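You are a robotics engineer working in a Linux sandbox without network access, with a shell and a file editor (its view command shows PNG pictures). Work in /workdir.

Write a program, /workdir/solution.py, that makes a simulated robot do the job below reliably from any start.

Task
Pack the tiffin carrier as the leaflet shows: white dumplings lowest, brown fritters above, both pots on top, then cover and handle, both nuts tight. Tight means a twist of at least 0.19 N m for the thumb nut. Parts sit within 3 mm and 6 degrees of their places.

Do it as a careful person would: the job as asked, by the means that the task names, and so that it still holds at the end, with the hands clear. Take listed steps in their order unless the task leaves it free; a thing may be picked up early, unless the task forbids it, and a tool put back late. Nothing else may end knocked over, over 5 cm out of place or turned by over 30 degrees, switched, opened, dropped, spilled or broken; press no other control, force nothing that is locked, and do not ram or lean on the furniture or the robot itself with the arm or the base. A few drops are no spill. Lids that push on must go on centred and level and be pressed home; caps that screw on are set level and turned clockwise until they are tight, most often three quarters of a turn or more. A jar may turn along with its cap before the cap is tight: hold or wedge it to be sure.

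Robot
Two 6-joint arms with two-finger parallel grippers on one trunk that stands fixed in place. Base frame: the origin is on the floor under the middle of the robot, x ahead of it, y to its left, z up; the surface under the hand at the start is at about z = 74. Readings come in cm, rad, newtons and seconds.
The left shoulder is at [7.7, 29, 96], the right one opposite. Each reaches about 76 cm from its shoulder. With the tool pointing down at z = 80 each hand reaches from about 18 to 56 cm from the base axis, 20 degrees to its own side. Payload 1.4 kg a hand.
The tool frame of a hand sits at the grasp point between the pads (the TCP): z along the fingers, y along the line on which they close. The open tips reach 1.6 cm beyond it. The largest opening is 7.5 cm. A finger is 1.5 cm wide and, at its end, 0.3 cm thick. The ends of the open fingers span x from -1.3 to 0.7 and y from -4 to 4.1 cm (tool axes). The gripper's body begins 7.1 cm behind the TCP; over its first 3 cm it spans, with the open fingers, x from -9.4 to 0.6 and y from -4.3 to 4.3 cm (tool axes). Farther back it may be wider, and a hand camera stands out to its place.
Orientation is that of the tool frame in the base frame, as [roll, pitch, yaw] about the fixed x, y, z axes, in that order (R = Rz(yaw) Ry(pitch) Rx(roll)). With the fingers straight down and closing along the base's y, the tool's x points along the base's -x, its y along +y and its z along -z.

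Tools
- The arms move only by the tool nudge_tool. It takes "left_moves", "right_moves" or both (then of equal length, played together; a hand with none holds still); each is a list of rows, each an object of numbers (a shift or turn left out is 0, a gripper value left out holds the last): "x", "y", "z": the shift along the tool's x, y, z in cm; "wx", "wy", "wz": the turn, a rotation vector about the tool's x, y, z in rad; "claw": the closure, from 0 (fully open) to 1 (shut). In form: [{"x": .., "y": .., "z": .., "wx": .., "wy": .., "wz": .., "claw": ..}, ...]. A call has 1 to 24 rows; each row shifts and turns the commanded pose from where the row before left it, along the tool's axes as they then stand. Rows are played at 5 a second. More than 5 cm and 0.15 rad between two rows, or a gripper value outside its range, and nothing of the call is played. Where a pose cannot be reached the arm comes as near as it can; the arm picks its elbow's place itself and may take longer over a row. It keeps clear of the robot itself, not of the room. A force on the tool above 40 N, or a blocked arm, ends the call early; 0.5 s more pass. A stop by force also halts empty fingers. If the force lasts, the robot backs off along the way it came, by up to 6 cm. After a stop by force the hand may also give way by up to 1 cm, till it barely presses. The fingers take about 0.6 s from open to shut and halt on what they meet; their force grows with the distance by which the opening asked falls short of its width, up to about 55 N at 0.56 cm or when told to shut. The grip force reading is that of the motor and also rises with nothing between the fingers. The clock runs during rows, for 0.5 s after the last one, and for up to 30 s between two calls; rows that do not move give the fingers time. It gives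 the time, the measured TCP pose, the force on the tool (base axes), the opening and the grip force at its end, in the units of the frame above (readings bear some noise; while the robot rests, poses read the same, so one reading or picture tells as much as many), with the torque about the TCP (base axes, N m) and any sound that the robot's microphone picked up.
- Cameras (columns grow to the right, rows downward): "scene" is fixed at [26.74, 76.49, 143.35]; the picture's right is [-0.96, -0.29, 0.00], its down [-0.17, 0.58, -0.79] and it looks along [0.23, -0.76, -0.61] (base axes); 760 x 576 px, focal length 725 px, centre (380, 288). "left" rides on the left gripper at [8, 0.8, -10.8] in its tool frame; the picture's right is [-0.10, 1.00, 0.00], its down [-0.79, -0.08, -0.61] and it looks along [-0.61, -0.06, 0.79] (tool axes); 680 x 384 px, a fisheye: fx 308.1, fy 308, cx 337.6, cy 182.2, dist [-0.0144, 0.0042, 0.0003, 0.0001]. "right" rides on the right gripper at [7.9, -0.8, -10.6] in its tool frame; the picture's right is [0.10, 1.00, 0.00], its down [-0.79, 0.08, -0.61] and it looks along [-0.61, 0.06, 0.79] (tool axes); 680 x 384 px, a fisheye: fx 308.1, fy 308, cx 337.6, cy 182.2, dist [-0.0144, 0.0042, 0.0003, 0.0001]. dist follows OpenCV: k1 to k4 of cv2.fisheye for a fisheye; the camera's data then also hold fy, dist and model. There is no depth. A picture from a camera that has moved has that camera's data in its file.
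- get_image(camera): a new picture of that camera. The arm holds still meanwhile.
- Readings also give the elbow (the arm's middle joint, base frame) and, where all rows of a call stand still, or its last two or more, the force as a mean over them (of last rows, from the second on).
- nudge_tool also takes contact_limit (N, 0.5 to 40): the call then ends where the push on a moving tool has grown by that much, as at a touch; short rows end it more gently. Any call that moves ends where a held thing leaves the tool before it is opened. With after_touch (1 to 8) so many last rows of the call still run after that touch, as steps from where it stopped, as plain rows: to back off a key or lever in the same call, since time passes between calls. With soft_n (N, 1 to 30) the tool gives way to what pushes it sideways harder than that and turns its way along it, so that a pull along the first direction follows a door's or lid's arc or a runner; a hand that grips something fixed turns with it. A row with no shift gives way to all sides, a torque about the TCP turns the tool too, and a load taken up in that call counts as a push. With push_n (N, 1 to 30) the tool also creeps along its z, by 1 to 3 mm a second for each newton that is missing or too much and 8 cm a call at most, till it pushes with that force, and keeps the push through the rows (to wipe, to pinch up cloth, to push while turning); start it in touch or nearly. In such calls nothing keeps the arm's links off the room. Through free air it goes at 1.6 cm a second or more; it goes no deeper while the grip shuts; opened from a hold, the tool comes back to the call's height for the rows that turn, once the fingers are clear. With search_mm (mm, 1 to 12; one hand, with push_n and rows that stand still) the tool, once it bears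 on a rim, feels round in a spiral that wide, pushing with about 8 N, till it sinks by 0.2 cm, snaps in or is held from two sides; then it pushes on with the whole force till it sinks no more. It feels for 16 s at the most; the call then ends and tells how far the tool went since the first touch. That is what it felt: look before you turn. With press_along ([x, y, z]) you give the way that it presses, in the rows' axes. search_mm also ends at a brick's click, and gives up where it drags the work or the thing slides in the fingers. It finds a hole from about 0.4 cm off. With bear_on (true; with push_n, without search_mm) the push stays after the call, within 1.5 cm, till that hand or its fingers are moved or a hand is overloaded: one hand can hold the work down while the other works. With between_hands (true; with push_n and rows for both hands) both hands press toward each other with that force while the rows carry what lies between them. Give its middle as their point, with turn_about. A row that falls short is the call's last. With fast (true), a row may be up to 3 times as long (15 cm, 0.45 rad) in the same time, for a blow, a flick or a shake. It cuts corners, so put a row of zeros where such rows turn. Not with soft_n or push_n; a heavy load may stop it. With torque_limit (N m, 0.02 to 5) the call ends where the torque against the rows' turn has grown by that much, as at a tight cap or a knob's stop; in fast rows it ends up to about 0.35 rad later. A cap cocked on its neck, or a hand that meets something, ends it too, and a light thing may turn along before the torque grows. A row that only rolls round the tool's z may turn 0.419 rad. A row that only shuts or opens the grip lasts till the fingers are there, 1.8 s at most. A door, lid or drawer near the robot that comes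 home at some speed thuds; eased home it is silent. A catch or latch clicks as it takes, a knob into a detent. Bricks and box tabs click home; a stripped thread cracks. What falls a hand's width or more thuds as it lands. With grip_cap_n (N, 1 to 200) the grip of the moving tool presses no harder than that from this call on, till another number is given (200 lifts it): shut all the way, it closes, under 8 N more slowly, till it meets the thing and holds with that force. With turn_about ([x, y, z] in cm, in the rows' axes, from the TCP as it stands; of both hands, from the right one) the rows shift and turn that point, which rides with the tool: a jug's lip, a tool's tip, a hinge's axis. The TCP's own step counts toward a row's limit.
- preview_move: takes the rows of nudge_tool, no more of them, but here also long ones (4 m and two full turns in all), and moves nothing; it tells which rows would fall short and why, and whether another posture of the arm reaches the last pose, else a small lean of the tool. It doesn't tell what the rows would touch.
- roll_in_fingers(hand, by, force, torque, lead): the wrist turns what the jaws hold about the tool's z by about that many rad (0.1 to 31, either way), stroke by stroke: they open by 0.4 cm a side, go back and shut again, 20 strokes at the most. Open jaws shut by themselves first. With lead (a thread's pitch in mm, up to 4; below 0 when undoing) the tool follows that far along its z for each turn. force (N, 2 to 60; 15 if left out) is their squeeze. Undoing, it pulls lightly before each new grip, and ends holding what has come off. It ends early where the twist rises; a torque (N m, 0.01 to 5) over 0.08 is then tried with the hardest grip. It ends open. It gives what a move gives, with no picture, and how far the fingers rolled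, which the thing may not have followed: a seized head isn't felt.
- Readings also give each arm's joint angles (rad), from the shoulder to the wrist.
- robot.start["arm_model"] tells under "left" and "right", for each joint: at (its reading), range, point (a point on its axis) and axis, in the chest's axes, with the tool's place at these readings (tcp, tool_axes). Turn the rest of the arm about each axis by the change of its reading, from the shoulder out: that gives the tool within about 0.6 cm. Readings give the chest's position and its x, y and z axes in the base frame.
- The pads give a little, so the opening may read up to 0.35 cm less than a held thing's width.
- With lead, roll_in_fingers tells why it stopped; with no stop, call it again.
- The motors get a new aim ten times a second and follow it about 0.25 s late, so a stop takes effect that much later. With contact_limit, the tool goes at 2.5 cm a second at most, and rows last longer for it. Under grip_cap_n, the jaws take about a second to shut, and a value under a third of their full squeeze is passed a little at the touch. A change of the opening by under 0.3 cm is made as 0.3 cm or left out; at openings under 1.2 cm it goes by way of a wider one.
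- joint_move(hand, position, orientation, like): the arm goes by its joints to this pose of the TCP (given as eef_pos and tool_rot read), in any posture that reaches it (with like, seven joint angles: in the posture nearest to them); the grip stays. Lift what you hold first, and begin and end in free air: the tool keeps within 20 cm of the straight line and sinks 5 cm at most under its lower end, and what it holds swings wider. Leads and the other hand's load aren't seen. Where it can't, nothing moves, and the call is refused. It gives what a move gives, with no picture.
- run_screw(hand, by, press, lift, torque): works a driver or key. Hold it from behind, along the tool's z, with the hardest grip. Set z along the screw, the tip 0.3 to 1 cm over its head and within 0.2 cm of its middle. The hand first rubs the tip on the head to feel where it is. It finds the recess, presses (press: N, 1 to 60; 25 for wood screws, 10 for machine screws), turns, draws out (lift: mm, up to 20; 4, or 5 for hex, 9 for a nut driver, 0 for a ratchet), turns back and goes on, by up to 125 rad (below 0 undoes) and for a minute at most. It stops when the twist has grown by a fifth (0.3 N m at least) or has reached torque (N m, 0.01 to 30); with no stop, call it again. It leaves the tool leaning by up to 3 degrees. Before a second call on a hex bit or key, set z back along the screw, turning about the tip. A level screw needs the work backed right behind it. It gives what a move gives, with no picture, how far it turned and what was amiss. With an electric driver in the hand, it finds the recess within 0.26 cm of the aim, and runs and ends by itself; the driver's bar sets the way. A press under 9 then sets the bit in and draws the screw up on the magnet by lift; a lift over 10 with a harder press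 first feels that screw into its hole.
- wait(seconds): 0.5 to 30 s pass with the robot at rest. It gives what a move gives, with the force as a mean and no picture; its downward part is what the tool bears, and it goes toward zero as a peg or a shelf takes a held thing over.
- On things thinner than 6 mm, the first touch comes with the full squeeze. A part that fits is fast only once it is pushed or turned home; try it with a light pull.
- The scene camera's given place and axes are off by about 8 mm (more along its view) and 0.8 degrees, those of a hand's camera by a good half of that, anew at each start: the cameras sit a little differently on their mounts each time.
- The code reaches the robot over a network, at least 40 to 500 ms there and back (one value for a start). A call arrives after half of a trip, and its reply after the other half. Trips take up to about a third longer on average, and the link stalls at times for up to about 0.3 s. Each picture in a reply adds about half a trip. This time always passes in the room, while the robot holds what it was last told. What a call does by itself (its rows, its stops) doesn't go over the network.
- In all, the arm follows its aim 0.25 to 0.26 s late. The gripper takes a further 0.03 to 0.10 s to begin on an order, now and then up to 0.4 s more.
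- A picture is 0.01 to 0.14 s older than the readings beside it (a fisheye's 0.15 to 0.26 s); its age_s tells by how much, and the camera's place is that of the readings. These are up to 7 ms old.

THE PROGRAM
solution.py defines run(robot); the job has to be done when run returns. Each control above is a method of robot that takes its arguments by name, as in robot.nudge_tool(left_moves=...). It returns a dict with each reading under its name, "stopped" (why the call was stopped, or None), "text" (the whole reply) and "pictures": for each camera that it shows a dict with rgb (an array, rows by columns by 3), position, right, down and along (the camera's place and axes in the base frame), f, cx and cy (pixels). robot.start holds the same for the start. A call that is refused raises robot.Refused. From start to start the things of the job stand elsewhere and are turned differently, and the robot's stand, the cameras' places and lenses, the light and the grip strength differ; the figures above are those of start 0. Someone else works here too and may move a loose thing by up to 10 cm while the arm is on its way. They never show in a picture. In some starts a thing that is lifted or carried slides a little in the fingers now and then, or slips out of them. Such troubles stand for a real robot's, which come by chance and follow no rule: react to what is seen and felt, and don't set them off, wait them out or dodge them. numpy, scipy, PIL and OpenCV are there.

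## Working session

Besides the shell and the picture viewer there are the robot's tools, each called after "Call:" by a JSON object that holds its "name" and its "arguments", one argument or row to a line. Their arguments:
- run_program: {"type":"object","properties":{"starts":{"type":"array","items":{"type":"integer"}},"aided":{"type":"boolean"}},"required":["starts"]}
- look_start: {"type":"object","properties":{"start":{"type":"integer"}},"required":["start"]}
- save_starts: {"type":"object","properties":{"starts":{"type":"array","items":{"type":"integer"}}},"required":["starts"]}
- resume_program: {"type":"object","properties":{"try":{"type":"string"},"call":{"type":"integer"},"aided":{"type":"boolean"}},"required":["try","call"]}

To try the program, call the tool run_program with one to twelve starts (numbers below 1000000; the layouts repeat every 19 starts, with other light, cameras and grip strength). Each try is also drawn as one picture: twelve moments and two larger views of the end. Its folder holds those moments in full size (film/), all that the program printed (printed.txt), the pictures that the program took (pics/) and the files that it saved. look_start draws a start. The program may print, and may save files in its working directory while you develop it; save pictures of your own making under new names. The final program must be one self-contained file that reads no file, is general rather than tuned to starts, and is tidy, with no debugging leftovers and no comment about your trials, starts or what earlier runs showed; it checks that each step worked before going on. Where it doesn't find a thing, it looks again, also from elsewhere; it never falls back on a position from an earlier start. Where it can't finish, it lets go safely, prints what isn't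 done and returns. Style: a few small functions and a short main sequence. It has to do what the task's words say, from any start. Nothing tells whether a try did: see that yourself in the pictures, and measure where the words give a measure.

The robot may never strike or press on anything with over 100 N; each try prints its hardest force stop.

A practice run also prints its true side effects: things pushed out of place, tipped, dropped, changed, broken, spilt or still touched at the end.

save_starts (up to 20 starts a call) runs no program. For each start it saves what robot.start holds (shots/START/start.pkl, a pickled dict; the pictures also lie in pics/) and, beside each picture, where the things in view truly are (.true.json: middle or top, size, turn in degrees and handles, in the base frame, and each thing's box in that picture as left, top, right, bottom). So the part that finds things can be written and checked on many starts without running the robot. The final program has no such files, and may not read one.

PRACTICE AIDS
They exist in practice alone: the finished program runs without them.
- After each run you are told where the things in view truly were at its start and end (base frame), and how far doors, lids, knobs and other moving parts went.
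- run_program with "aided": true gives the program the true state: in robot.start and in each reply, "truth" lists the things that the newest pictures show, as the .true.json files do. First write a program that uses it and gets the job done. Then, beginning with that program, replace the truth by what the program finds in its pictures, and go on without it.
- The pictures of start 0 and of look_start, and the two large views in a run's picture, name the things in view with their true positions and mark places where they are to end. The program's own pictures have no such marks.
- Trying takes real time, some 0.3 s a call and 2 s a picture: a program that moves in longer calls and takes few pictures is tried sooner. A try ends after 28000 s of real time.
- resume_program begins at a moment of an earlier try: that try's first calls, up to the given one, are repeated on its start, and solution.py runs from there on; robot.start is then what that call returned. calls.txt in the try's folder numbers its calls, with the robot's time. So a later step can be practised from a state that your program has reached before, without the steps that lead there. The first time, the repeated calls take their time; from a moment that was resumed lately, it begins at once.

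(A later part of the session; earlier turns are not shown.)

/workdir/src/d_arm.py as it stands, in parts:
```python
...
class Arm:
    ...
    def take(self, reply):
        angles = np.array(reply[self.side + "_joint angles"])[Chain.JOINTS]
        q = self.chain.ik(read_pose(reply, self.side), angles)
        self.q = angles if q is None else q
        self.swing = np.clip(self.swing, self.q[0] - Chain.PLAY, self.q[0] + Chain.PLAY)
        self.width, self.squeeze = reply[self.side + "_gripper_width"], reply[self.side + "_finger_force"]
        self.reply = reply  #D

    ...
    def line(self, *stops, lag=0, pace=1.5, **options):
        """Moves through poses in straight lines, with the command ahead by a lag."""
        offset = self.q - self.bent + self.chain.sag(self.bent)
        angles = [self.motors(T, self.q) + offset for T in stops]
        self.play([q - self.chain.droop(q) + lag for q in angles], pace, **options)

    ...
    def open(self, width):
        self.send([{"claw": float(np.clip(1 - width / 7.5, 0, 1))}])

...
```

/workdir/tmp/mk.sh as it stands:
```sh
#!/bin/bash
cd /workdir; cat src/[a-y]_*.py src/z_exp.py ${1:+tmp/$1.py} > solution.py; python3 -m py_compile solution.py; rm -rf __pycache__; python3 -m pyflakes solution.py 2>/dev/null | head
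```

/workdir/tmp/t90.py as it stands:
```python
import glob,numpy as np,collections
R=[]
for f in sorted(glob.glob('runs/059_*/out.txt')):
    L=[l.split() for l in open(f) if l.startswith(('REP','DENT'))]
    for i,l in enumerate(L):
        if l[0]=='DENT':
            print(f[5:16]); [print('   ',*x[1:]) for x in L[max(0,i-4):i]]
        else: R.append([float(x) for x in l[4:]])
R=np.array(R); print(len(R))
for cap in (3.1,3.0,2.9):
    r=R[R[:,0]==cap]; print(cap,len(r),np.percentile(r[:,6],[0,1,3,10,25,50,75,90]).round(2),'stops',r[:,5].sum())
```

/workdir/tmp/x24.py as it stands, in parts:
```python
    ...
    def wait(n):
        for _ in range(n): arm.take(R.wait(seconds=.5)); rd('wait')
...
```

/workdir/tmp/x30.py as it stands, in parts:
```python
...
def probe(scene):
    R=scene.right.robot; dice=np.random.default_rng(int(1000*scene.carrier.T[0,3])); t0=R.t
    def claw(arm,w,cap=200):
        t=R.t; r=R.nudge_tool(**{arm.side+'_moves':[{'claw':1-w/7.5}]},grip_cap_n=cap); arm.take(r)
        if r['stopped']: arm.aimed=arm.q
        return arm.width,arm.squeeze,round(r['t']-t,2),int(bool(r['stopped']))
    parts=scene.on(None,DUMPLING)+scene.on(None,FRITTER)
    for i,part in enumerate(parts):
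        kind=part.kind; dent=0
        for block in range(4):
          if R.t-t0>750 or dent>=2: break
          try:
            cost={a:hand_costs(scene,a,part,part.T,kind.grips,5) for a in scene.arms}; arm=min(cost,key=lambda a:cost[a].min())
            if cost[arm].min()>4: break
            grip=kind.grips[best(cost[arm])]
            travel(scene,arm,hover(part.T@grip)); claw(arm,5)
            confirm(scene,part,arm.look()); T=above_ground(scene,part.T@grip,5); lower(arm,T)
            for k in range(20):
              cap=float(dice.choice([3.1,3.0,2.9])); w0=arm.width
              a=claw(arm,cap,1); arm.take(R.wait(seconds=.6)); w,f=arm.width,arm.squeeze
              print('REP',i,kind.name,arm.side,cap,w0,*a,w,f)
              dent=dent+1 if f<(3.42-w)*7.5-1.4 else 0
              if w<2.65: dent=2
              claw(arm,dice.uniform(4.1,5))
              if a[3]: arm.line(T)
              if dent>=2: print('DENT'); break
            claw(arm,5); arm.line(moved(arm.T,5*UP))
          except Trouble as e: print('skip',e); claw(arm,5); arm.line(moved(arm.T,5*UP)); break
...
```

View /workdir/tmp/sheet.png

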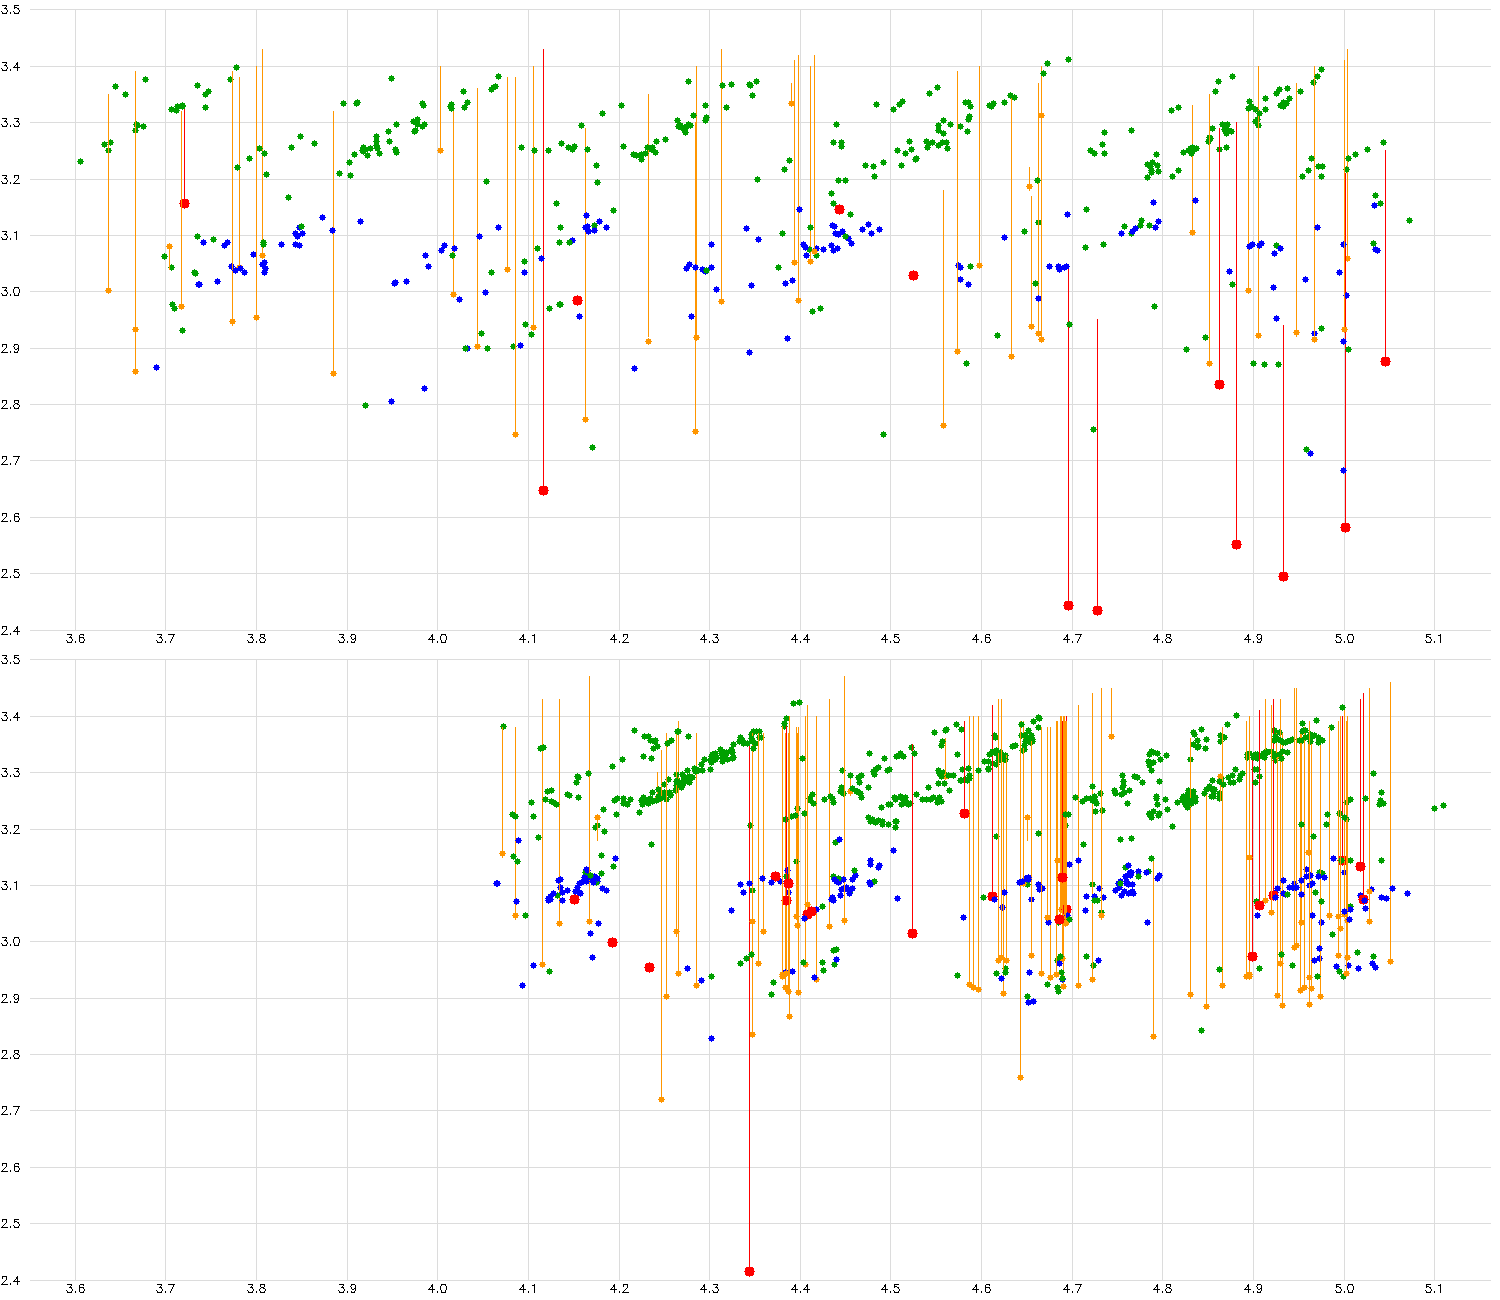

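```bash
cd /workdir; cat > tmp/t93.py <<'E'
import glob,numpy as np,collections
D=[]
for run in ('057','059'):
  for f in sorted(glob.glob(f'runs/{run}_*/out.txt')):
    L=[l.split() for l in open(f) if l.startswith('REP')]
    prev=None; bad=False
    for l in L:
        cap,w0,w1,f1,t,s,w2,f2=map(float,l[4:])
        if l[1]!=prev: bad=False; prev=l[1]
        if bad: continue
        dent=f2<(3.42-w2)*7.5-1.3 or w2<2.68
        if dent: bad=True
        D.append((run=='059',cap,w0,w1,f1,t,s,w2,f2,dent,int(f[14:16]),l[3]=='left'))
D=np.array(D,float)
ph=(D[:,2]-4.1)%0.305
for name,sel in (('cap1 shut',(D[:,0]==0)&(D[:,1]<1.6)),('cap2,3 shut',(D[:,0]==0)&(D[:,1]>1.6)),('bound',D[:,0]==1)):
  print(name)
  for a in np.arange(0,.3,.03):
    d=D[sel&(ph>=a)&(ph<a+.03)]
    print(f'  {4.1+a:.2f} n {len(d):3d} dent {int(d[:,9].sum())} light {((d[:,3]>3.335)&(d[:,4]<1.5)).sum():3d} late {((d[:,4]<2)&(d[:,3]-d[:,7]>.05)).sum():3d} deep {(d[:,7]<3.0).sum():3d} stop {int(d[:,6].sum())}',np.percentile(d[:,7],[5,25,50,75,95]).round(2))
# second branch
sel=(ph>.03)&(ph<.17)&(D[:,0]==1)
hi=D[:,3]-ph>3.19
for st in np.unique(D[:,10]):
  for a in (0,1):
    m=sel&(D[:,10]==st)&(D[:,11]==a); print(st,a,m.sum(),(m&hi).sum(),end=' | ')
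print()
m=sel&hi; print(D[m][:25,2:9])
E
python3 tmp/t93.py
```

```text
cap1 shut
  4.10 n  55 dent 3 light   6 late   7 deep   9 stop 0 [2.84 3.06 3.08 3.16 3.25]
  4.13 n  53 dent 2 light   0 late   0 deep   5 stop 0 [2.98 3.09 3.11 3.2  3.27]
  4.16 n  42 dent 0 light   0 late   1 deep   4 stop 0 [2.78 3.11 3.13 3.22 3.29]
  4.19 n  31 dent 1 light   0 late   1 deep   1 stop 0 [3.08 3.22 3.25 3.32 3.33]
  4.22 n  51 dent 0 light   5 late   4 deep   7 stop 0 [2.87 3.25 3.25 3.26 3.32]
  4.25 n  59 dent 2 light   7 late   4 deep   5 stop 0 [2.87 3.04 3.29 3.29 3.36]
  4.28 n  61 dent 0 light   7 late   8 deep  10 stop 0 [2.86 3.04 3.29 3.31 3.33]
  4.31 n  54 dent 2 light  16 late   5 deep  14 stop 0 [2.9  3.   3.24 3.33 3.36]
  4.34 n  59 dent 0 light  23 late   7 deep  13 stop 0 [2.9  3.01 3.11 3.35 3.38]
  4.37 n  49 dent 2 light  10 late   7 deep  15 stop 0 [2.71 2.94 3.04 3.11 3.35]
cap2,3 shut
  4.10 n  53 dent 2 light   0 late   3 deep  21 stop 0 [2.79 2.87 3.06 3.08 3.25]
  4.13 n  43 dent 1 light   0 late   5 deep  27 stop 0 [2.79 2.86 2.92 3.12 3.21]
  4.16 n  48 dent 1 light   0 late   4 deep  24 stop 0 [2.82 2.9  3.04 3.22 3.23]
  4.19 n  25 dent 4 light   0 late   9 deep  20 stop 0 [2.54 2.86 2.9  2.92 3.25]
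  4.22 n  42 dent 3 light   0 late   3 deep  28 stop 0 [2.63 2.92 2.94 3.01 3.25]
  4.25 n  42 dent 0 light   0 late   8 deep  31 stop 0 [2.86 2.93 2.94 2.99 3.04]
  4.28 n  39 dent 2 light   0 late   5 deep  26 stop 0 [2.84 2.96 2.97 3.04 3.06]
  4.31 n  61 dent 0 light   0 late   4 deep  30 stop 0 [2.87 2.97 3.   3.01 3.08]
  4.34 n  50 dent 0 light   0 late   3 deep  11 stop 0 [2.86 3.01 3.02 3.04 3.21]
  4.37 n  52 dent 0 light   0 late   7 deep  22 stop 0 [2.78 2.9  3.02 3.06 3.24]
bound
  4.10 n  88 dent 4 light  12 late  10 deep  22 stop 7 [2.94 3.02 3.08 3.25 3.27]
  4.13 n 111 dent 1 light   6 late   6 deep   3 stop 1 [3.04 3.09 3.11 3.26 3.29]
  4.16 n  85 dent 0 light   1 late   2 deep   2 stop 0 [3.04 3.11 3.21 3.29 3.33]
  4.19 n  49 dent 2 light   2 late   1 deep   0 stop 0 [3.1  3.22 3.25 3.25 3.33]
  4.22 n  88 dent 1 light  21 late   3 deep   5 stop 2 [3.04 3.25 3.26 3.33 3.36]
  4.25 n  91 dent 1 light  21 late   6 deep   5 stop 1 [2.98 3.26 3.29 3.3  3.38]
  4.28 n  78 dent 3 light  10 late  12 deep  14 stop 3 [2.92 3.08 3.31 3.33 3.33]
  4.31 n  91 dent 1 light  33 late   9 deep  13 stop 4 [2.95 3.08 3.33 3.34 3.37]
  4.34 n 115 dent 1 light  70 late  21 deep  26 stop 3 [2.9  3.04 3.11 3.36 3.38]
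  4.37 n 106 dent 7 light  39 late  33 deep  29 stop 13 [2.92 2.97 3.06 3.15 3.35]
38.0 0 63 13 | 38.0 1 0 0 | 40.0 0 56 24 | 40.0 1 17 6 | 41.0 0 50 15 | 41.0 1 20 9 | 44.0 0 62 19 | 44.0 1 6 0 | 46.0 0 75 15 | 46.0 1 0 0 | 47.0 0 39 23 | 47.0 1 19 10 | 
[[ 4.45  3.3   0.8   1.7   0.    3.26  1.1 ]
 [ 4.56  3.37  0.5   1.7   0.    3.37  0.6 ]
 [ 4.79  3.33  1.2   1.8   0.    3.33  0.7 ]
 [ 4.83  3.37  1.2   2.1   0.    3.37  0.7 ]
 [ 4.15  3.26  0.5   1.7   0.    3.26  1.3 ]
 [ 4.45  3.3   0.7   1.8   0.    3.3   0.7 ]
 [ 4.49  3.3   0.5   1.9   0.    3.3   0.6 ]
 [ 4.49  3.3   1.2   1.9   0.    3.3   1.1 ]
 [ 4.45  3.26  9.3   1.6   0.    3.09  2.3 ]
 [ 4.83  3.33  0.9   1.8   0.    3.33  0.6 ]
 [ 4.22  3.37  1.1   1.5   0.    3.37  0.7 ]
 [ 4.76  3.26  1.4   1.9   0.    3.26  0.8 ]
 [ 4.45  3.26  1.4   1.8   0.    3.26  0.8 ]
 [ 4.48  3.31  1.3   1.3   0.    3.31  1.  ]
 [ 4.46  3.27 10.7   1.3   0.    3.12  2.5 ]
 [ 4.77  3.29  1.6   1.6   0.    3.29  1.1 ]
 [ 4.24  3.36  0.9   1.3   0.    3.36  1.1 ]
 [ 4.85  3.36  0.7   1.8   0.    3.36  0.9 ]
 [ 4.77  3.29 10.7   1.5   0.    3.12  2.2 ]
 [ 4.45  3.27  1.    1.5   0.    3.27  0.5 ]
 [ 4.16  3.27  9.7   1.1   0.    3.1   2.  ]
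 [ 4.16  3.29  1.6   1.4   0.    3.29  1.1 ]
 [ 4.77  3.27  9.2   1.5   0.    3.12  2.1 ]
 [ 4.16  3.29  1.    1.4   0.    3.29  1.  ]
 [ 4.86  3.36  0.2   1.7   0.    3.36  1.1 ]]
```

```bash
cd /workdir; python3 - <<'E'
s=open('tmp/x30.py').read()
s=s.replace("cap=float(dice.choice([3.1,3.0,2.9])); w0=arm.width","cap=float(dice.choice([3.12,3.2,3.27])); claw(arm,float(dice.choice([4.17,4.17,3.87]))); w0=arm.width")
s=s.replace("              claw(arm,dice.uniform(4.1,5))\n              if a[3]: arm.line(T)\n","").replace("R.t-t0>750","R.t-t0>900")
s=s.replace("dent=dent+1 if f<(3.42-w)*7.5-1.4 else 0","dent=dent+1 if f<(3.42-w)*7.5-1.1 else 0")
open('tmp/x31.py','w').write(s)
E
cat tmp/x31.py | sed -n 16,28p; bash tmp/mk.sh x31
```

```text
            grip=kind.grips[best(cost[arm])]
            travel(scene,arm,hover(part.T@grip)); claw(arm,5)
            confirm(scene,part,arm.look()); T=above_ground(scene,part.T@grip,5); lower(arm,T)
            for k in range(20):
              cap=float(dice.choice([3.12,3.2,3.27])); claw(arm,float(dice.choice([4.17,4.17,3.87]))); w0=arm.width
              a=claw(arm,cap,1); arm.take(R.wait(seconds=.6)); w,f=arm.width,arm.squeeze
              print('REP',i,kind.name,arm.side,cap,w0,*a,w,f)
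              dent=dent+1 if f<(3.42-w)*7.5-1.1 else 0
              if w<2.65: dent=2
              if dent>=2: print('DENT'); break
            claw(arm,5); arm.line(moved(arm.T,5*UP))
          except Trouble as e: print('skip',e); claw(arm,5); arm.line(moved(arm.T,5*UP)); break
PROBE=probe
```

Call:
{"name": "run_program", "arguments": {
  "starts": [38,40,41,44,46,47],
  "aided": true
}}

```text
start 38: the program ran to its end; ended at 811 s after 542 calls; force stops 0; side effects: carrier dumpling broken; carrier dumpling broken; carrier dumpling broken; carrier dumpling broken; carrier fritter broken; carrier fritter broken; picture: runs/060_start38/film.png
truly, at the start (base frame, cm): tiffin carrier middle [65.3, -10.2, 82.5], turned -83.0 degrees; four-well tier middle [70.2, 28.3, 77.4], turned -128.0 degrees; rice dumpling middle [50.7, 2.0, 76.4], turned 171.0 degrees; rice dumpling middle [48.7, -6.4, 76.4], turned -90.0 degrees; rice dumpling middle [51.7, -13.1, 76.4], turned 3.0 degrees; rice dumpling middle [48.7, -19.2, 76.4], turned -90.0 degrees; four-well tier middle [46.2, 24.5, 77.5], turned -86.0 degrees; unniyappam fritter middle [39.7, 1.5, 76.4], turned 55.0 degrees; unniyappam fritter middle [42.3, -6.4, 76.4], turned -90.0 degrees; unniyappam fritter middle [42.3, -12.8, 76.4], turned -90.0 degrees; unniyappam fritter middle [39.7, -18.2, 76.4], turned 85.0 degrees; two-well tier middle [67.1, -50.5, 77.5], turned -131.0 degrees; chutney pot middle [68.8, 9.4, 77.0], turned -74.0 degrees; chutney pot middle [58.3, 5.4, 76.5], turned -28.0 degrees; carrier cover middle [42.8, -45.3, 76.4], turned 105.0 degrees; carrying handle middle [60.1, -30.3, 78.0], turned 0.0 degrees
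truly, at the end (base frame, cm): tiffin carrier middle [65.3, -10.2, 82.5], turned -83.0 degrees; four-well tier middle [70.2, 28.3, 77.4], turned -128.0 degrees; rice dumpling middle [50.7, 1.9, 76.4], turned 170.0 degrees; rice dumpling middle [48.7, -6.4, 76.4], turned -90.0 degrees; rice dumpling middle [51.7, -13.1, 76.4], turned 3.0 degrees; rice dumpling middle [48.7, -19.0, 76.4], turned -94.0 degrees; four-well tier middle [46.2, 24.5, 77.5], turned -86.0 degrees; unniyappam fritter middle [39.8, 1.5, 76.4], turned 55.0 degrees; unniyappam fritter middle [42.2, -6.3, 76.4], turned -90.0 degrees; unniyappam fritter middle [42.3, -12.7, 76.4], turned -89.0 degrees; unniyappam fritter middle [39.7, -18.2, 76.4], turned 85.0 degrees; two-well tier middle [67.1, -50.5, 77.5], turned -131.0 degrees; chutney pot middle [68.8, 9.4, 77.0], turned -74.0 degrees; chutney pot middle [58.3, 5.4, 76.5], turned -28.0 degrees; carrier cover middle [42.8, -45.3, 76.4], turned 105.0 degrees; carrying handle middle [60.1, -30.3, 78.0], turned 0.0 degrees
0 troubles; The carrier is packed.

start 40: the program ran to its end; ended at 888 s after 744 calls; force stops 0; side effects: carrier dumpling broken; carrier dumpling broken; carrier dumpling broken; carrier dumpling broken; carrier fritter broken; carrier fritter broken; picture: runs/060_start40/film.png
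truly, at the start (base frame, cm): tiffin carrier middle [51.5, 3.7, 82.5], turned -89.0 degrees; four-well tier middle [55.8, 38.1, 77.5], turned -16.0 degrees; rice dumpling middle [38.4, 10.7, 76.4], turned 112.0 degrees; rice dumpling middle [39.2, 5.2, 76.4], turned 174.0 degrees; rice dumpling middle [36.5, -0.7, 76.4], turned 146.0 degrees; rice dumpling middle [37.0, -7.6, 76.4], turned 95.0 degrees; four-well tier middle [35.6, 35.6, 77.5], turned -92.0 degrees; unniyappam fritter middle [29.0, 6.7, 76.4], turned 84.0 degrees; unniyappam fritter middle [31.0, 1.7, 76.4], turned -89.0 degrees; unniyappam fritter middle [29.3, -4.0, 76.4], turned 35.0 degrees; unniyappam fritter middle [31.3, -11.1, 76.4], turned -89.0 degrees; two-well tier middle [59.5, -42.1, 77.5], turned -122.0 degrees; chutney pot middle [55.5, 24.6, 77.0], turned 7.0 degrees; chutney pot middle [45.4, 20.1, 77.0], turned -92.0 degrees; carrier cover middle [32.5, -41.0, 76.4], turned 141.0 degrees; carrying handle middle [46.9, -18.5, 78.0], turned -27.0 degrees
truly, at the end (base frame, cm): tiffin carrier middle [51.5, 3.7, 82.5], turned -89.0 degrees; four-well tier middle [55.8, 38.1, 77.5], turned -16.0 degrees; rice dumpling middle [38.3, 10.5, 76.4], turned 115.0 degrees; rice dumpling middle [39.1, 5.3, 76.4], turned 173.0 degrees; rice dumpling middle [36.6, -0.7, 76.4], turned 146.0 degrees; rice dumpling middle [37.0, -7.5, 76.4], turned 93.0 degrees; four-well tier middle [35.6, 35.6, 77.5], turned -92.0 degrees; unniyappam fritter middle [29.0, 6.5, 76.4], turned 81.0 degrees; unniyappam fritter middle [31.2, 1.8, 76.4], turned -90.0 degrees; unniyappam fritter middle [29.1, -3.8, 76.4], turned 35.0 degrees; unniyappam fritter middle [31.3, -11.1, 76.4], turned -88.0 degrees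; two-well tier middle [59.5, -42.1, 77.5], turned -122.0 degrees; chutney pot middle [55.5, 24.6, 77.0], turned 7.0 degrees; chutney pot middle [45.4, 20.1, 77.0], turned -92.0 degrees; carrier cover middle [32.5, -41.0, 76.4], turned 141.0 degrees; carrying handle middle [46.9, -18.5, 78.0], turned -27.0 degrees
0 troubles; The carrier is packed.

start 41: the program ran to its end; ended at 860 s after 602 calls; force stops 0; side effects: carrier dumpling broken; carrier fritter broken; carrier fritter broken; carrier fritter broken; carrier fritter broken; picture: runs/060_start41/film.png
truly, at the start (base frame, cm): tiffin carrier middle [51.1, -13.9, 82.5], turned -92.0 degrees; four-well tier middle [53.1, 23.3, 77.5], turned -50.0 degrees; rice dumpling middle [31.9, 1.3, 75.7], turned 169.0 degrees; rice dumpling middle [31.8, -11.2, 76.4], turned -104.0 degrees; rice dumpling middle [33.7, -17.8, 76.4], turned -90.0 degrees; rice dumpling middle [32.1, -26.4, 76.4], turned 148.0 degrees; four-well tier middle [28.1, 27.8, 77.5], turned -147.0 degrees; unniyappam fritter middle [26.0, -3.1, 76.4], turned -63.0 degrees; unniyappam fritter middle [24.3, -11.1, 76.4], turned -54.0 degrees; unniyappam fritter middle [25.2, -20.4, 76.4], turned -144.0 degrees; unniyappam fritter middle [24.8, -30.5, 75.6], turned -20.0 degrees; two-well tier middle [47.3, -51.6, 77.5], turned -92.0 degrees; chutney pot middle [35.0, 12.2, 77.0], turned -73.0 degrees; chutney pot middle [38.9, 4.1, 77.0], turned 168.0 degrees; carrier cover middle [30.9, -50.9, 76.4], turned -92.0 degrees; carrying handle middle [44.7, -36.2, 78.0], turned -2.0 degrees
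truly, at the end (base frame, cm): tiffin carrier middle [51.1, -13.9, 82.5], turned -92.0 degrees; four-well tier middle [53.1, 23.3, 77.5], turned -50.0 degrees; rice dumpling middle [31.7, 1.3, 75.7], turned 169.0 degrees; rice dumpling middle [31.8, -11.1, 76.4], turned -104.0 degrees; rice dumpling middle [33.7, -18.0, 76.4], turned -90.0 degrees; rice dumpling middle [32.0, -26.3, 76.4], turned 147.0 degrees; four-well tier middle [28.1, 27.8, 77.5], turned -147.0 degrees; unniyappam fritter middle [26.0, -3.1, 76.4], turned -64.0 degrees; unniyappam fritter middle [21.9, -11.4, 75.6], turned -85.0 degrees; unniyappam fritter middle [25.1, -20.5, 76.4], turned -143.0 degrees; unniyappam fritter middle [24.6, -30.4, 75.6], turned -21.0 degrees; two-well tier middle [47.3, -51.6, 77.5], turned -92.0 degrees; chutney pot middle [35.0, 12.2, 77.0], turned -73.0 degrees; chutney pot middle [38.9, 4.1, 77.0], turned 168.0 degrees; carrier cover middle [30.9, -50.9, 76.4], turned -92.0 degrees; carrying handle middle [44.7, -36.2, 78.0], turned -2.0 degrees
0 troubles; The carrier is packed.

start 44: the program ran to its end; ended at 696 s after 484 calls; force stops 0; side effects: carrier dumpling broken; carrier dumpling broken; carrier dumpling broken; carrier fritter broken; carrier fritter broken; carrier fritter broken; picture: runs/060_start44/film.png
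truly, at the start (base frame, cm): tiffin carrier middle [65.0, -6.9, 82.5], turned -84.0 degrees; four-well tier middle [68.6, 31.2, 77.5], turned -118.0 degrees; rice dumpling middle [52.1, 4.6, 76.4], turned 78.0 degrees; rice dumpling middle [52.1, -1.8, 76.4], turned -111.0 degrees; rice dumpling middle [50.2, -10.8, 76.4], turned -94.0 degrees; rice dumpling middle [50.5, -18.0, 76.4], turned -94.0 degrees; four-well tier middle [42.2, 33.1, 77.5], turned -99.0 degrees; unniyappam fritter middle [45.5, 1.6, 76.4], turned -94.0 degrees; unniyappam fritter middle [45.0, -4.7, 76.4], turned -94.0 degrees; unniyappam fritter middle [44.6, -11.1, 76.4], turned -94.0 degrees; unniyappam fritter middle [44.1, -17.5, 76.4], turned -94.0 degrees; two-well tier middle [66.1, -51.2, 77.5], turned -6.0 degrees; chutney pot middle [70.9, 15.2, 77.0], turned 178.0 degrees; chutney pot middle [60.3, 12.0, 77.0], turned -116.0 degrees; carrier cover middle [44.4, -51.6, 76.4], turned 163.0 degrees; carrying handle middle [55.5, -31.4, 78.0], turned 155.0 degrees
truly, at the end (base frame, cm): tiffin carrier middle [65.0, -6.9, 82.5], turned -84.0 degrees; four-well tier middle [68.6, 31.2, 77.5], turned -118.0 degrees; rice dumpling middle [52.0, 4.5, 76.4], turned 78.0 degrees; rice dumpling middle [51.9, -1.7, 76.4], turned -111.0 degrees; rice dumpling middle [50.2, -10.8, 76.4], turned -94.0 degrees; rice dumpling middle [50.5, -18.0, 76.4], turned -94.0 degrees; four-well tier middle [42.2, 33.1, 77.5], turned -99.0 degrees; unniyappam fritter middle [45.5, 1.6, 76.4], turned -95.0 degrees; unniyappam fritter middle [45.0, -4.7, 76.4], turned -94.0 degrees; unniyappam fritter middle [44.7, -11.1, 76.4], turned -96.0 degrees; unniyappam fritter middle [44.1, -17.4, 76.4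], turned -97.0 degrees; two-well tier middle [66.1, -51.2, 77.5], turned -6.0 degrees; chutney pot middle [70.9, 15.2, 77.0], turned 178.0 degrees; chutney pot middle [60.3, 12.0, 77.0], turned -116.0 degrees; carrier cover middle [44.4, -51.6, 76.4], turned 163.0 degrees; carrying handle middle [61.5, -36.8, 78.0], turned 152.0 degrees
0 troubles; The carrier is packed.

start 46: the program ran to its end; ended at 561 s after 430 calls; force stops 0; side effects: carrier dumpling broken; carrier dumpling broken; carrier dumpling broken; carrier fritter broken; carrier fritter broken; carrier fritter broken; picture: runs/060_start46/film.png
truly, at the start (base frame, cm): tiffin carrier middle [66.6, -10.8, 82.5], turned -87.0 degrees; four-well tier middle [73.8, 24.1, 77.4], turned 68.0 degrees; rice dumpling middle [52.4, -2.2, 76.4], turned -159.0 degrees; rice dumpling middle [53.1, -11.9, 76.4], turned -88.0 degrees; rice dumpling middle [53.4, -18.3, 76.4], turned -88.0 degrees; rice dumpling middle [53.7, -24.7, 76.4], turned -88.0 degrees; four-well tier middle [45.6, 29.9, 77.5], turned -101.0 degrees; unniyappam fritter middle [46.4, -5.7, 76.4], turned -88.0 degrees; unniyappam fritter middle [46.7, -12.1, 76.4], turned -88.0 degrees; unniyappam fritter middle [44.3, -20.1, 76.4], turned -173.0 degrees; unniyappam fritter middle [46.0, -27.7, 76.4], turned -134.0 degrees; two-well tier middle [71.1, -55.0, 77.5], turned 22.0 degrees; chutney pot middle [72.3, 7.5, 77.0], turned 80.0 degrees; chutney pot middle [52.4, 13.6, 77.0], turned 37.0 degrees; carrier cover middle [50.4, -52.3, 76.4], turned -86.0 degrees; carrying handle middle [50.9, -37.9, 78.0], turned -178.0 degrees
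truly, at the end (base frame, cm): tiffin carrier middle [66.6, -10.8, 82.5], turned -87.0 degrees; four-well tier middle [73.8, 24.1, 77.4], turned 68.0 degrees; rice dumpling middle [52.4, -2.2, 76.4], turned -159.0 degrees; rice dumpling middle [53.1, -11.9, 76.4], turned -88.0 degrees; rice dumpling middle [53.4, -18.2, 76.4], turned -88.0 degrees; rice dumpling middle [53.7, -24.5, 76.4], turned -89.0 degrees; four-well tier middle [45.6, 29.9, 77.5], turned -101.0 degrees; unniyappam fritter middle [46.3, -5.6, 76.4], turned -89.0 degrees; unniyappam fritter middle [46.8, -12.1, 76.4], turned -89.0 degrees; unniyappam fritter middle [44.5, -20.0, 76.4], turned -174.0 degrees; unniyappam fritter middle [46.0, -27.5, 76.4], turned -135.0 degrees; two-well tier middle [71.1, -55.0, 77.5], turned 22.0 degrees; chutney pot middle [72.3, 7.5, 77.0], turned 80.0 degrees; chutney pot middle [52.4, 13.6, 77.0], turned 37.0 degrees; carrier cover middle [50.4, -52.3, 76.4], turned -86.0 degrees; carrying handle middle [50.9, -37.9, 78.0], turned -178.0 degrees
0 troubles; The carrier is packed.

start 47: the program ran to its end; ended at 607 s after 493 calls; force stops 0; side effects: carrier dumpling broken; carrier dumpling broken; carrier dumpling broken; carrier dumpling broken; carrier fritter broken; carrier fritter broken; picture: runs/060_start47/film.png
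truly, at the start (base frame, cm): tiffin carrier middle [58.5, -13.5, 82.5], turned -100.0 degrees; four-well tier middle [63.7, 33.1, 77.5], turned -110.0 degrees; rice dumpling middle [43.7, 7.0, 75.7], turned 92.0 degrees; rice dumpling middle [43.6, -5.6, 76.4], turned -119.0 degrees; rice dumpling middle [42.4, -12.7, 76.4], turned -19.0 degrees; rice dumpling middle [45.0, -20.9, 76.4], turned -140.0 degrees; four-well tier middle [40.8, 27.1, 77.5], turned -87.0 degrees; unniyappam fritter middle [35.8, -0.1, 76.4], turned -168.0 degrees; unniyappam fritter middle [34.8, -5.9, 76.4], turned -178.0 degrees; unniyappam fritter middle [36.5, -15.1, 76.4], turned -88.0 degrees; unniyappam fritter middle [36.6, -21.5, 76.4], turned -88.0 degrees; two-well tier middle [59.8, -46.5, 77.5], turned 66.0 degrees; chutney pot middle [64.9, 12.8, 77.0], turned 108.0 degrees; chutney pot middle [52.7, 14.4, 77.0], turned -100.0 degrees; carrier cover middle [36.6, -52.4, 76.4], turned -87.0 degrees; carrying handle middle [56.1, -28.9, 78.0], turned -1.0 degrees
truly, at the end (base frame, cm): tiffin carrier middle [58.5, -13.5, 82.5], turned -100.0 degrees; four-well tier middle [63.7, 33.1, 77.5], turned -110.0 degrees; rice dumpling middle [43.5, 6.9, 75.6], turned 93.0 degrees; rice dumpling middle [43.6, -5.5, 76.4], turned -119.0 degrees; rice dumpling middle [42.4, -12.6, 76.4], turned -19.0 degrees; rice dumpling middle [45.0, -20.8, 76.4], turned -139.0 degrees; four-well tier middle [40.8, 27.1, 77.5], turned -87.0 degrees; unniyappam fritter middle [35.8, -0.1, 76.4], turned -169.0 degrees; unniyappam fritter middle [34.6, -5.8, 76.4], turned -178.0 degrees; unniyappam fritter middle [36.5, -15.0, 76.4], turned -91.0 degrees; unniyappam fritter middle [36.7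, -21.5, 76.4], turned -88.0 degrees; two-well tier middle [59.8, -46.5, 77.5], turned 66.0 degrees; chutney pot middle [64.9, 12.8, 77.0], turned 108.0 degrees; chutney pot middle [52.7, 14.4, 77.0], turned -100.0 degrees; carrier cover middle [36.6, -52.4, 76.4], turned -87.0 degrees; carrying handle middle [56.1, -28.9, 78.0], turned -1.0 degrees
0 troubles; The carrier is packed.
```

```bash
cd /workdir; sed -i 's/059_/060_/; s/(3.1,3.0,2.9)/(3.12,3.2,3.27)/' tmp/t90.py; python3 tmp/t90.py
```

```text
060_start38
    0 dumpling right 3.12 4.11 3.23 0.8 1.5 0 3.16 0.9
    0 dumpling right 3.2 4.15 3.26 0.5 1.3 0 3.23 0.7
    0 dumpling right 3.12 4.11 3.16 0.9 1.5 0 3.13 0.8
    0 dumpling right 3.27 4.15 3.16 0.5 1.4 0 3.16 0.7
060_start38
    1 dumpling right 3.2 4.18 3.2 0.6 1.7 1 3.2 0.0
    1 dumpling right 3.27 4.22 3.3 0.0 1.4 0 3.3 0.0
    1 dumpling right 3.12 4.22 3.2 0.7 1.4 0 3.09 0.0
    1 dumpling right 3.2 3.91 3.2 0.1 1.3 0 3.2 0.1
060_start38
    2 dumpling right 3.12 3.84 3.16 6.0 1.2 0 3.09 2.5
    2 dumpling right 3.12 4.18 3.2 5.0 1.4 0 3.13 2.4
    2 dumpling right 3.12 4.11 2.92 7.2 2.3 1 3.16 0.0
    2 dumpling right 3.27 4.15 3.16 0.0 1.4 0 3.16 0.1
060_start38
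    3 dumpling right 3.2 3.88 3.2 1.3 1.3 0 3.2 0.6
    3 dumpling right 3.2 4.18 3.2 0.8 1.5 0 3.2 0.6
    3 dumpling right 3.27 4.18 3.2 0.4 1.5 0 3.2 0.2
    3 dumpling right 3.2 4.22 3.06 2.5 1.6 0 3.06 0.7
060_start38
    4 fritter right 3.12 3.88 3.2 5.5 1.2 0 3.13 2.2
    4 fritter right 3.12 3.84 3.26 1.5 1.5 0 3.26 1.6
    4 fritter right 3.27 4.15 3.23 8.3 1.4 0 3.26 0.1
    4 fritter right 3.2 4.18 3.2 0.3 1.4 0 3.2 0.1
060_start38
    5 fritter left 3.27 4.18 3.3 0.8 1.5 0 3.3 0.9
    5 fritter left 3.2 4.22 3.23 1.1 1.5 0 3.23 1.5
    5 fritter left 3.27 4.15 3.16 5.8 1.5 0 3.23 0.1
    5 fritter left 3.2 3.84 3.23 0.0 1.3 0 3.23 0.1
060_start38
    6 fritter right 3.2 4.18 3.23 1.7 1.5 0 3.23 1.2
    6 fritter right 3.12 4.11 3.26 1.0 1.7 0 3.26 1.1
    6 fritter right 3.27 3.84 3.26 9.8 1.3 0 3.26 0.0
    6 fritter right 3.2 4.18 3.06 3.9 1.3 0 3.03 0.9
060_start38
    7 fritter right 3.2 3.88 3.3 1.5 1.3 0 3.3 0.6
    7 fritter right 3.12 4.18 3.23 1.9 1.5 0 3.23 1.2
    7 fritter right 3.12 4.11 3.16 0.2 2.2 1 3.16 0.1
    7 fritter right 3.12 3.88 3.13 11.9 1.2 0 3.13 0.2
060_start40
    0 dumpling left 3.2 4.16 3.19 0.3 1.2 0 3.17 0.5
    0 dumpling left 3.27 4.18 3.19 1.0 1.1 0 3.19 0.7
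    0 dumpling left 3.12 3.9 3.19 0.7 1.0 0 3.1 1.0
    0 dumpling left 3.2 3.9 3.04 2.8 1.0 0 3.02 1.4
060_start40
    1 dumpling right 3.2 4.14 3.27 1.4 1.0 0 3.27 1.4
    1 dumpling right 3.27 4.16 3.27 0.1 1.9 1 3.27 0.4
    1 dumpling right 3.12 3.88 3.17 0.6 1.0 0 3.15 0.7
    1 dumpling right 3.2 4.14 3.17 0.9 1.2 0 3.15 0.1
060_start40
    2 dumpling left 3.27 3.84 3.21 9.2 1.0 0 3.15 3.8
    2 dumpling left 3.27 3.84 3.25 10.6 0.9 0 3.27 0.1
    2 dumpling left 3.12 4.16 3.17 0.7 1.3 0 3.1 0.0
    2 dumpling left 3.2 3.9 3.19 0.0 1.0 0 3.19 0.0
060_start40
    3 dumpling left 3.12 3.91 3.15 2.4 1.2 0 3.15 1.6
    3 dumpling left 3.27 4.16 3.31 0.0 2.0 1 3.31 0.1
    3 dumpling left 3.27 4.2 3.19 0.1 1.2 0 3.19 0.1
    3 dumpling left 3.2 3.9 3.19 0.0 1.0 0 3.19 0.1
060_start40
    4 fritter left 3.27 4.22 3.27 1.9 1.1 0 3.25 1.2
    4 fritter left 3.27 3.86 3.17 6.3 1.0 0 3.27 0.6
    4 fritter left 3.12 4.16 3.17 1.1 1.2 0 3.14 0.0
    4 fritter left 3.12 4.14 3.15 0.9 1.2 0 3.15 0.4
060_start40
    5 fritter right 3.2 4.12 3.31 1.1 1.7 1 3.02 3.6
    5 fritter right 3.27 4.12 2.66 7.7 1.6 1 3.27 0.1
    5 fritter right 3.12 4.16 3.0 1.3 1.6 0 3.0 1.4
    5 fritter right 3.27 4.2 3.19 0.0 1.2 0 3.19 0.2
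060_start40
    6 fritter right 3.27 4.22 3.25 1.1 1.4 1 3.25 1.2
    6 fritter right 3.27 4.14 3.25 1.2 1.4 1 3.27 1.2
    6 fritter right 3.27 4.16 3.25 0.8 1.3 1 3.25 0.1
    6 fritter right 3.12 3.86 2.96 1.4 1.2 0 2.96 1.3
060_start40
    7 fritter left 3.27 4.22 3.25 1.1 1.4 1 3.25 1.2
    7 fritter left 3.27 3.84 3.46 0.1 0.8 0 3.29 0.0
    7 fritter left 3.27 4.18 3.17 0.3 1.2 0 3.17 0.4
    7 fritter left 3.27 4.18 3.19 0.4 1.2 0 3.19 0.2
060_start41
    0 dumpling right 3.27 4.18 3.2 0.8 1.4 0 3.2 0.4
    0 dumpling right 3.27 3.89 3.21 1.8 1.0 0 3.21 0.7
    0 dumpling right 3.12 3.91 3.04 1.2 1.6 0 3.04 0.7
    0 dumpling right 3.2 4.15 3.16 1.1 1.3 0 3.16 0.7
060_start41
    1 dumpling right 3.27 4.17 3.2 1.3 1.4 0 3.18 1.0
    1 dumpling right 3.2 3.88 3.2 0.5 1.4 1 3.2 0.9
    1 dumpling right 3.12 4.18 3.21 1.2 1.4 0 3.16 0.1
    1 dumpling right 3.2 4.17 3.18 1.0 1.6 1 3.18 0.4
060_start41
    2 dumpling right 3.2 3.89 3.2 0.7 1.4 1 3.2 0.6
    2 dumpling right 3.2 4.2 3.21 0.6 1.4 0 3.21 0.5
    2 dumpling right 3.27 4.22 3.21 0.3 1.4 0 3.21 0.2
    2 dumpling right 3.2 4.22 3.21 0.2 1.4 0 3.21 0.3
060_start41
    3 dumpling left 3.27 4.2 3.26 3.6 2.2 1 3.32 0.3
    3 dumpling left 3.27 4.22 3.21 0.8 1.4 0 3.21 0.6
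    3 dumpling left 3.27 4.22 3.23 0.8 1.4 0 3.21 0.3
    3 dumpling left 3.12 3.83 3.15 1.0 1.2 0 3.15 0.7
060_start41
    4 fritter left 3.12 3.91 3.25 1.5 1.2 0 3.23 1.1
    4 fritter left 3.27 4.13 2.92 7.0 1.7 1 3.3 0.0
    4 fritter left 3.12 4.22 3.21 0.4 1.4 0 3.09 1.2
    4 fritter left 3.12 4.2 3.21 0.5 1.4 0 3.09 0.1
060_start41
    5 fritter right 3.12 4.15 3.26 0.9 1.5 0 3.28 0.9
    5 fritter right 3.27 4.18 3.23 7.3 1.4 0 3.13 2.9
    5 fritter right 3.2 4.11 3.43 0.4 1.4 0 3.18 0.1
    5 fritter right 3.12 4.18 3.2 0.0 1.4 0 3.2 0.1
060_start41
    6 fritter left 3.2 3.91 3.15 2.1 1.5 1 3.15 2.3
    6 fritter left 3.27 4.15 3.23 8.2 1.4 0 3.32 0.0
    6 fritter left 3.12 3.91 2.96 1.7 1.4 1 2.96 1.1
    6 fritter left 3.27 3.84 3.25 0.1 1.2 0 3.25 0.1
060_start41
    7 fritter left 3.2 4.18 3.2 0.6 1.4 0 3.2 0.7
    7 fritter left 3.2 4.18 3.04 1.9 1.4 0 3.3 0.1
    7 fritter left 3.2 4.15 3.15 0.1 1.4 0 3.15 0.1
    7 fritter left 3.12 3.84 3.16 0.2 1.1 0 3.16 0.2
060_start44
    0 dumpling right 3.12 4.23 3.33 0.6 1.4 0 3.33 0.8
    0 dumpling right 3.2 3.81 3.15 6.2 1.2 0 3.08 2.8
    0 dumpling right 3.27 4.17 3.04 6.2 1.6 1 3.25 0.0
    0 dumpling right 3.27 4.17 3.25 0.2 1.4 0 3.25 0.0
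060_start44
    1 dumpling right 3.2 4.13 3.25 10.2 1.3 0 3.11 2.4
    1 dumpling right 3.27 4.2 3.11 1.9 1.6 1 3.15 1.9
    1 dumpling right 3.27 3.85 3.18 6.9 1.2 0 3.25 0.1
    1 dumpling right 3.27 4.13 3.15 0.6 1.4 0 3.15 0.1
060_start44
   
    2 dumpling right 3.27 3.85 3.25 0.9 2.2 1 3.25 0.2
    2 dumpling right 3.2 3.85 3.18 1.4 1.0 0 3.15 0.5
    2 dumpling right 3.27 4.17 3.18 1.0 1.4 0 3.18 0.6
060_start44
    3 dumpling left 3.12 4.17 3.18 0.7 1.4 0 3.15 0.1
    3 dumpling left 3.2 3.85 3.22 13.5 1.2 0 3.25 0.5
    3 dumpling left 3.12 4.13 3.15 1.0 1.4 0 3.15 0.7
    3 dumpling left 3.2 3.85 3.15 10.7 1.1 0 3.25 0.1
060_start44
    4 fritter right 3.12 4.13 3.22 9.5 1.3 0 3.08 2.3
    4 fritter right 3.27 3.88 3.25 2.0 1.3 1 3.25 0.6
    4 fritter right 3.12 4.13 2.97 1.5 1.8 0 2.97 1.1
    4 fritter right 3.12 4.17 3.18 0.5 1.5 0 3.15 0.9
060_start44
    5 fritter right 3.12 4.17 3.11 3.2 1.4 0 3.11 2.2
    5 fritter right 3.27 3.92 3.25 1.7 1.3 1 3.25 1.2
    5 fritter right 3.27 4.17 3.18 7.5 1.4 0 3.22 0.0
    5 fritter right 3.27 3.81 3.15 0.4 1.4 0 3.11 0.1
060_start44
    5 fritter right 3.27 3.81 3.15 0.4 1.4 0 3.11 0.1
   
    6 fritter left 3.27 3.85 3.25 0.0 1.9 1 3.25 0.1
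    6 fritter left 3.12 3.85 2.97 2.1 1.2 0 2.97 1.4
060_start44
    7 fritter right 3.2 3.88 3.18 5.0 1.1 0 3.11 1.5
    7 fritter right 3.2 3.92 3.33 0.9 1.2 0 3.33 0.7
    7 fritter right 3.27 3.81 3.22 10.6 1.1 0 3.25 0.1
    7 fritter right 3.12 4.17 2.97 1.1 1.8 0 2.97 1.3
060_start46
    0 dumpling right 3.27 4.17 3.18 1.0 1.4 1 3.18 1.6
    0 dumpling right 3.27 4.2 3.22 1.1 1.5 1 3.22 0.9
    0 dumpling right 3.27 4.13 2.62 4.9 1.5 1 3.22 0.0
    0 dumpling right 3.27 4.13 3.11 0.4 1.2 0 3.11 0.6
060_start46
   
    1 dumpling right 3.12 4.13 3.25 1.1 1.2 0 3.25 1.3
    1 dumpling right 3.27 4.17 2.48 9.8 1.5 1 3.25 0.0
    1 dumpling right 3.2 3.85 3.25 0.0 1.1 0 3.25 0.0
060_start46
    1 dumpling right 3.2 3.85 3.25 0.0 1.1 0 3.25 0.0
   
    2 dumpling right 3.27 4.17 2.55 12.4 1.5 1 3.25 0.0
    2 dumpling right 3.12 4.13 3.15 1.3 1.3 0 3.15 0.9
060_start46
    3 dumpling right 3.2 4.2 3.33 1.4 1.3 0 3.33 1.9
    3 dumpling right 3.2 3.92 3.25 1.0 1.2 0 3.25 1.7
    3 dumpling right 3.27 3.85 3.46 0.5 0.9 0 3.25 0.1
    3 dumpling right 3.12 4.13 3.15 0.3 1.3 0 3.15 0.2
060_start46
    4 fritter right 3.27 4.2 3.22 1.6 1.6 1 3.22 1.3
    4 fritter right 3.27 3.81 3.22 8.5 1.0 0 3.25 0.2
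    4 fritter right 3.12 4.17 3.15 0.4 1.3 0 3.15 0.6
    4 fritter right 3.27 4.17 3.25 0.1 1.1 0 3.25 0.1
060_start46
    5 fritter right 3.12 3.88 3.18 0.4 1.0 0 3.15 0.3
    5 fritter right 3.27 3.85 3.18 0.7 0.9 0 3.18 1.0
    5 fritter right 3.2 4.17 3.18 0.3 1.3 0 3.18 0.3
    5 fritter right 3.2 4.17 3.08 4.5 1.0 0 3.04 0.9
060_start46
    6 fritter right 3.27 4.17 3.18 0.3 1.3 0 3.18 0.8
    6 fritter right 3.2 3.88 3.22 0.9 1.1 0 3.18 0.9
    6 fritter right 3.12 4.2 3.22 1.0 1.2 0 3.15 0.0
    6 fritter right 3.2 3.85 3.25 0.1 0.9 0 3.25 0.0
060_start46
    7 fritter right 3.12 4.17 3.18 4.8 1.6 0 3.11 2.4
    7 fritter right 3.27 3.92 3.25 1.6 1.2 0 3.25 1.3
    7 fritter right 3.2 4.17 3.29 1.1 1.8 0 3.18 0.0
    7 fritter right 3.27 3.88 3.22 0.8 0.9 0 3.22 0.1
060_start47
    0 dumpling right 3.27 3.9 3.22 0.5 0.9 0 3.21 0.5
    0 dumpling right 3.27 4.21 3.22 0.5 1.2 0 3.22 0.5
    0 dumpling right 3.27 4.12 3.14 1.2 1.2 0 3.14 0.8
    0 dumpling right 3.2 3.84 3.15 1.3 0.9 0 3.15 0.5
060_start47
    1 dumpling right 3.12 4.12 3.08 2.2 1.7 1 3.08 2.1
    1 dumpling right 3.27 3.88 2.67 20.0 0.9 0 3.26 0.2
    1 dumpling right 3.27 4.16 3.17 0.6 1.2 0 3.17 0.2
    1 dumpling right 3.27 4.17 3.18 0.1 1.2 0 3.18 0.4
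060_start47
    2 dumpling right 3.2 3.82 3.07 1.9 1.2 1 3.07 1.9
    2 dumpling right 3.27 3.87 3.26 1.5 1.2 1 3.26 0.5
    2 dumpling right 3.27 3.86 3.17 0.5 0.9 0 3.16 0.8
    2 dumpling right 3.2 4.16 3.18 0.4 1.2 0 3.17 0.4
060_start47
    3 dumpling left 3.12 4.15 3.27 1.3 1.2 0 3.27 1.2
    3 dumpling left 3.27 4.17 3.2 6.7 1.2 0 3.3 0.0
    3 dumpling left 3.2 3.9 3.2 0.7 0.9 0 3.2 0.1
    3 dumpling left 3.2 4.2 3.21 0.7 1.2 0 3.21 0.0
060_start47
    4 fritter right 3.27 4.17 3.07 6.0 1.4 1 3.29 0.0
    4 fritter right 3.2 4.19 3.2 0.2 1.5 1 3.2 0.7
    4 fritter right 3.2 3.9 3.22 0.5 0.8 0 3.21 0.3
    4 fritter right 3.2 4.21 3.11 5.8 0.9 0 3.02 1.5
060_start47
    5 fritter right 3.27 4.21 3.33 1.3 1.2 0 3.32 1.4
    5 fritter right 3.12 4.12 3.25 1.5 1.2 0 3.25 1.3
    5 fritter right 3.2 4.14 3.18 10.2 1.7 1 3.22 0.3
    5 fritter right 3.12 3.92 3.04 2.0 1.0 0 3.02 1.2
060_start47
    6 fritter right 3.2 4.15 3.28 2.0 1.0 0 3.26 0.8
    6 fritter right 3.27 3.86 3.29 0.1 1.7 1 3.29 0.1
    6 fritter right 3.2 4.19 3.07 4.6 0.9 0 3.02 1.6
    6 fritter right 3.27 4.12 3.14 0.7 1.2 0 3.14 0.8
060_start47
    6 fritter right 3.27 4.12 3.14 0.7 1.2 0 3.14 0.8
   
    7 fritter right 3.27 3.83 3.23 10.2 1.0 0 3.25 0.0
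    7 fritter right 3.2 4.15 3.17 0.4 1.1 0 3.16 0.5
609
3.12 203 [2.96 2.96 2.97 3.08 3.1  3.18 3.26 3.31] stops 14.0
3.2 213 [3.02 3.02 3.05 3.08 3.13 3.21 3.26 3.31] stops 23.0
3.27 193 [3.09 3.11 3.12 3.14 3.21 3.25 3.29 3.31] stops 69.0
```

```bash
cd /workdir; python3 - <<'E'
s=open('tmp/x31.py').read()
s=s.replace("cap=float(dice.choice([3.12,3.2,3.27])); claw(arm,float(dice.choice([4.17,4.17,3.87]))); w0=arm.width","cap=float(dice.choice([0,2.82])); P=float(dice.choice([4.17,4.38])); claw(arm,P); w0=arm.width")
s=s.replace("arm.take(R.wait(seconds=.6))","arm.take(R.wait(seconds=3 if P<4.2 and a[1]<2.2 else 1))").replace("R.t-t0>900","R.t-t0>1000")
open('tmp/x32.py','w').write(s)
E
bash tmp/mk.sh x32
```

```text
(no output)
```

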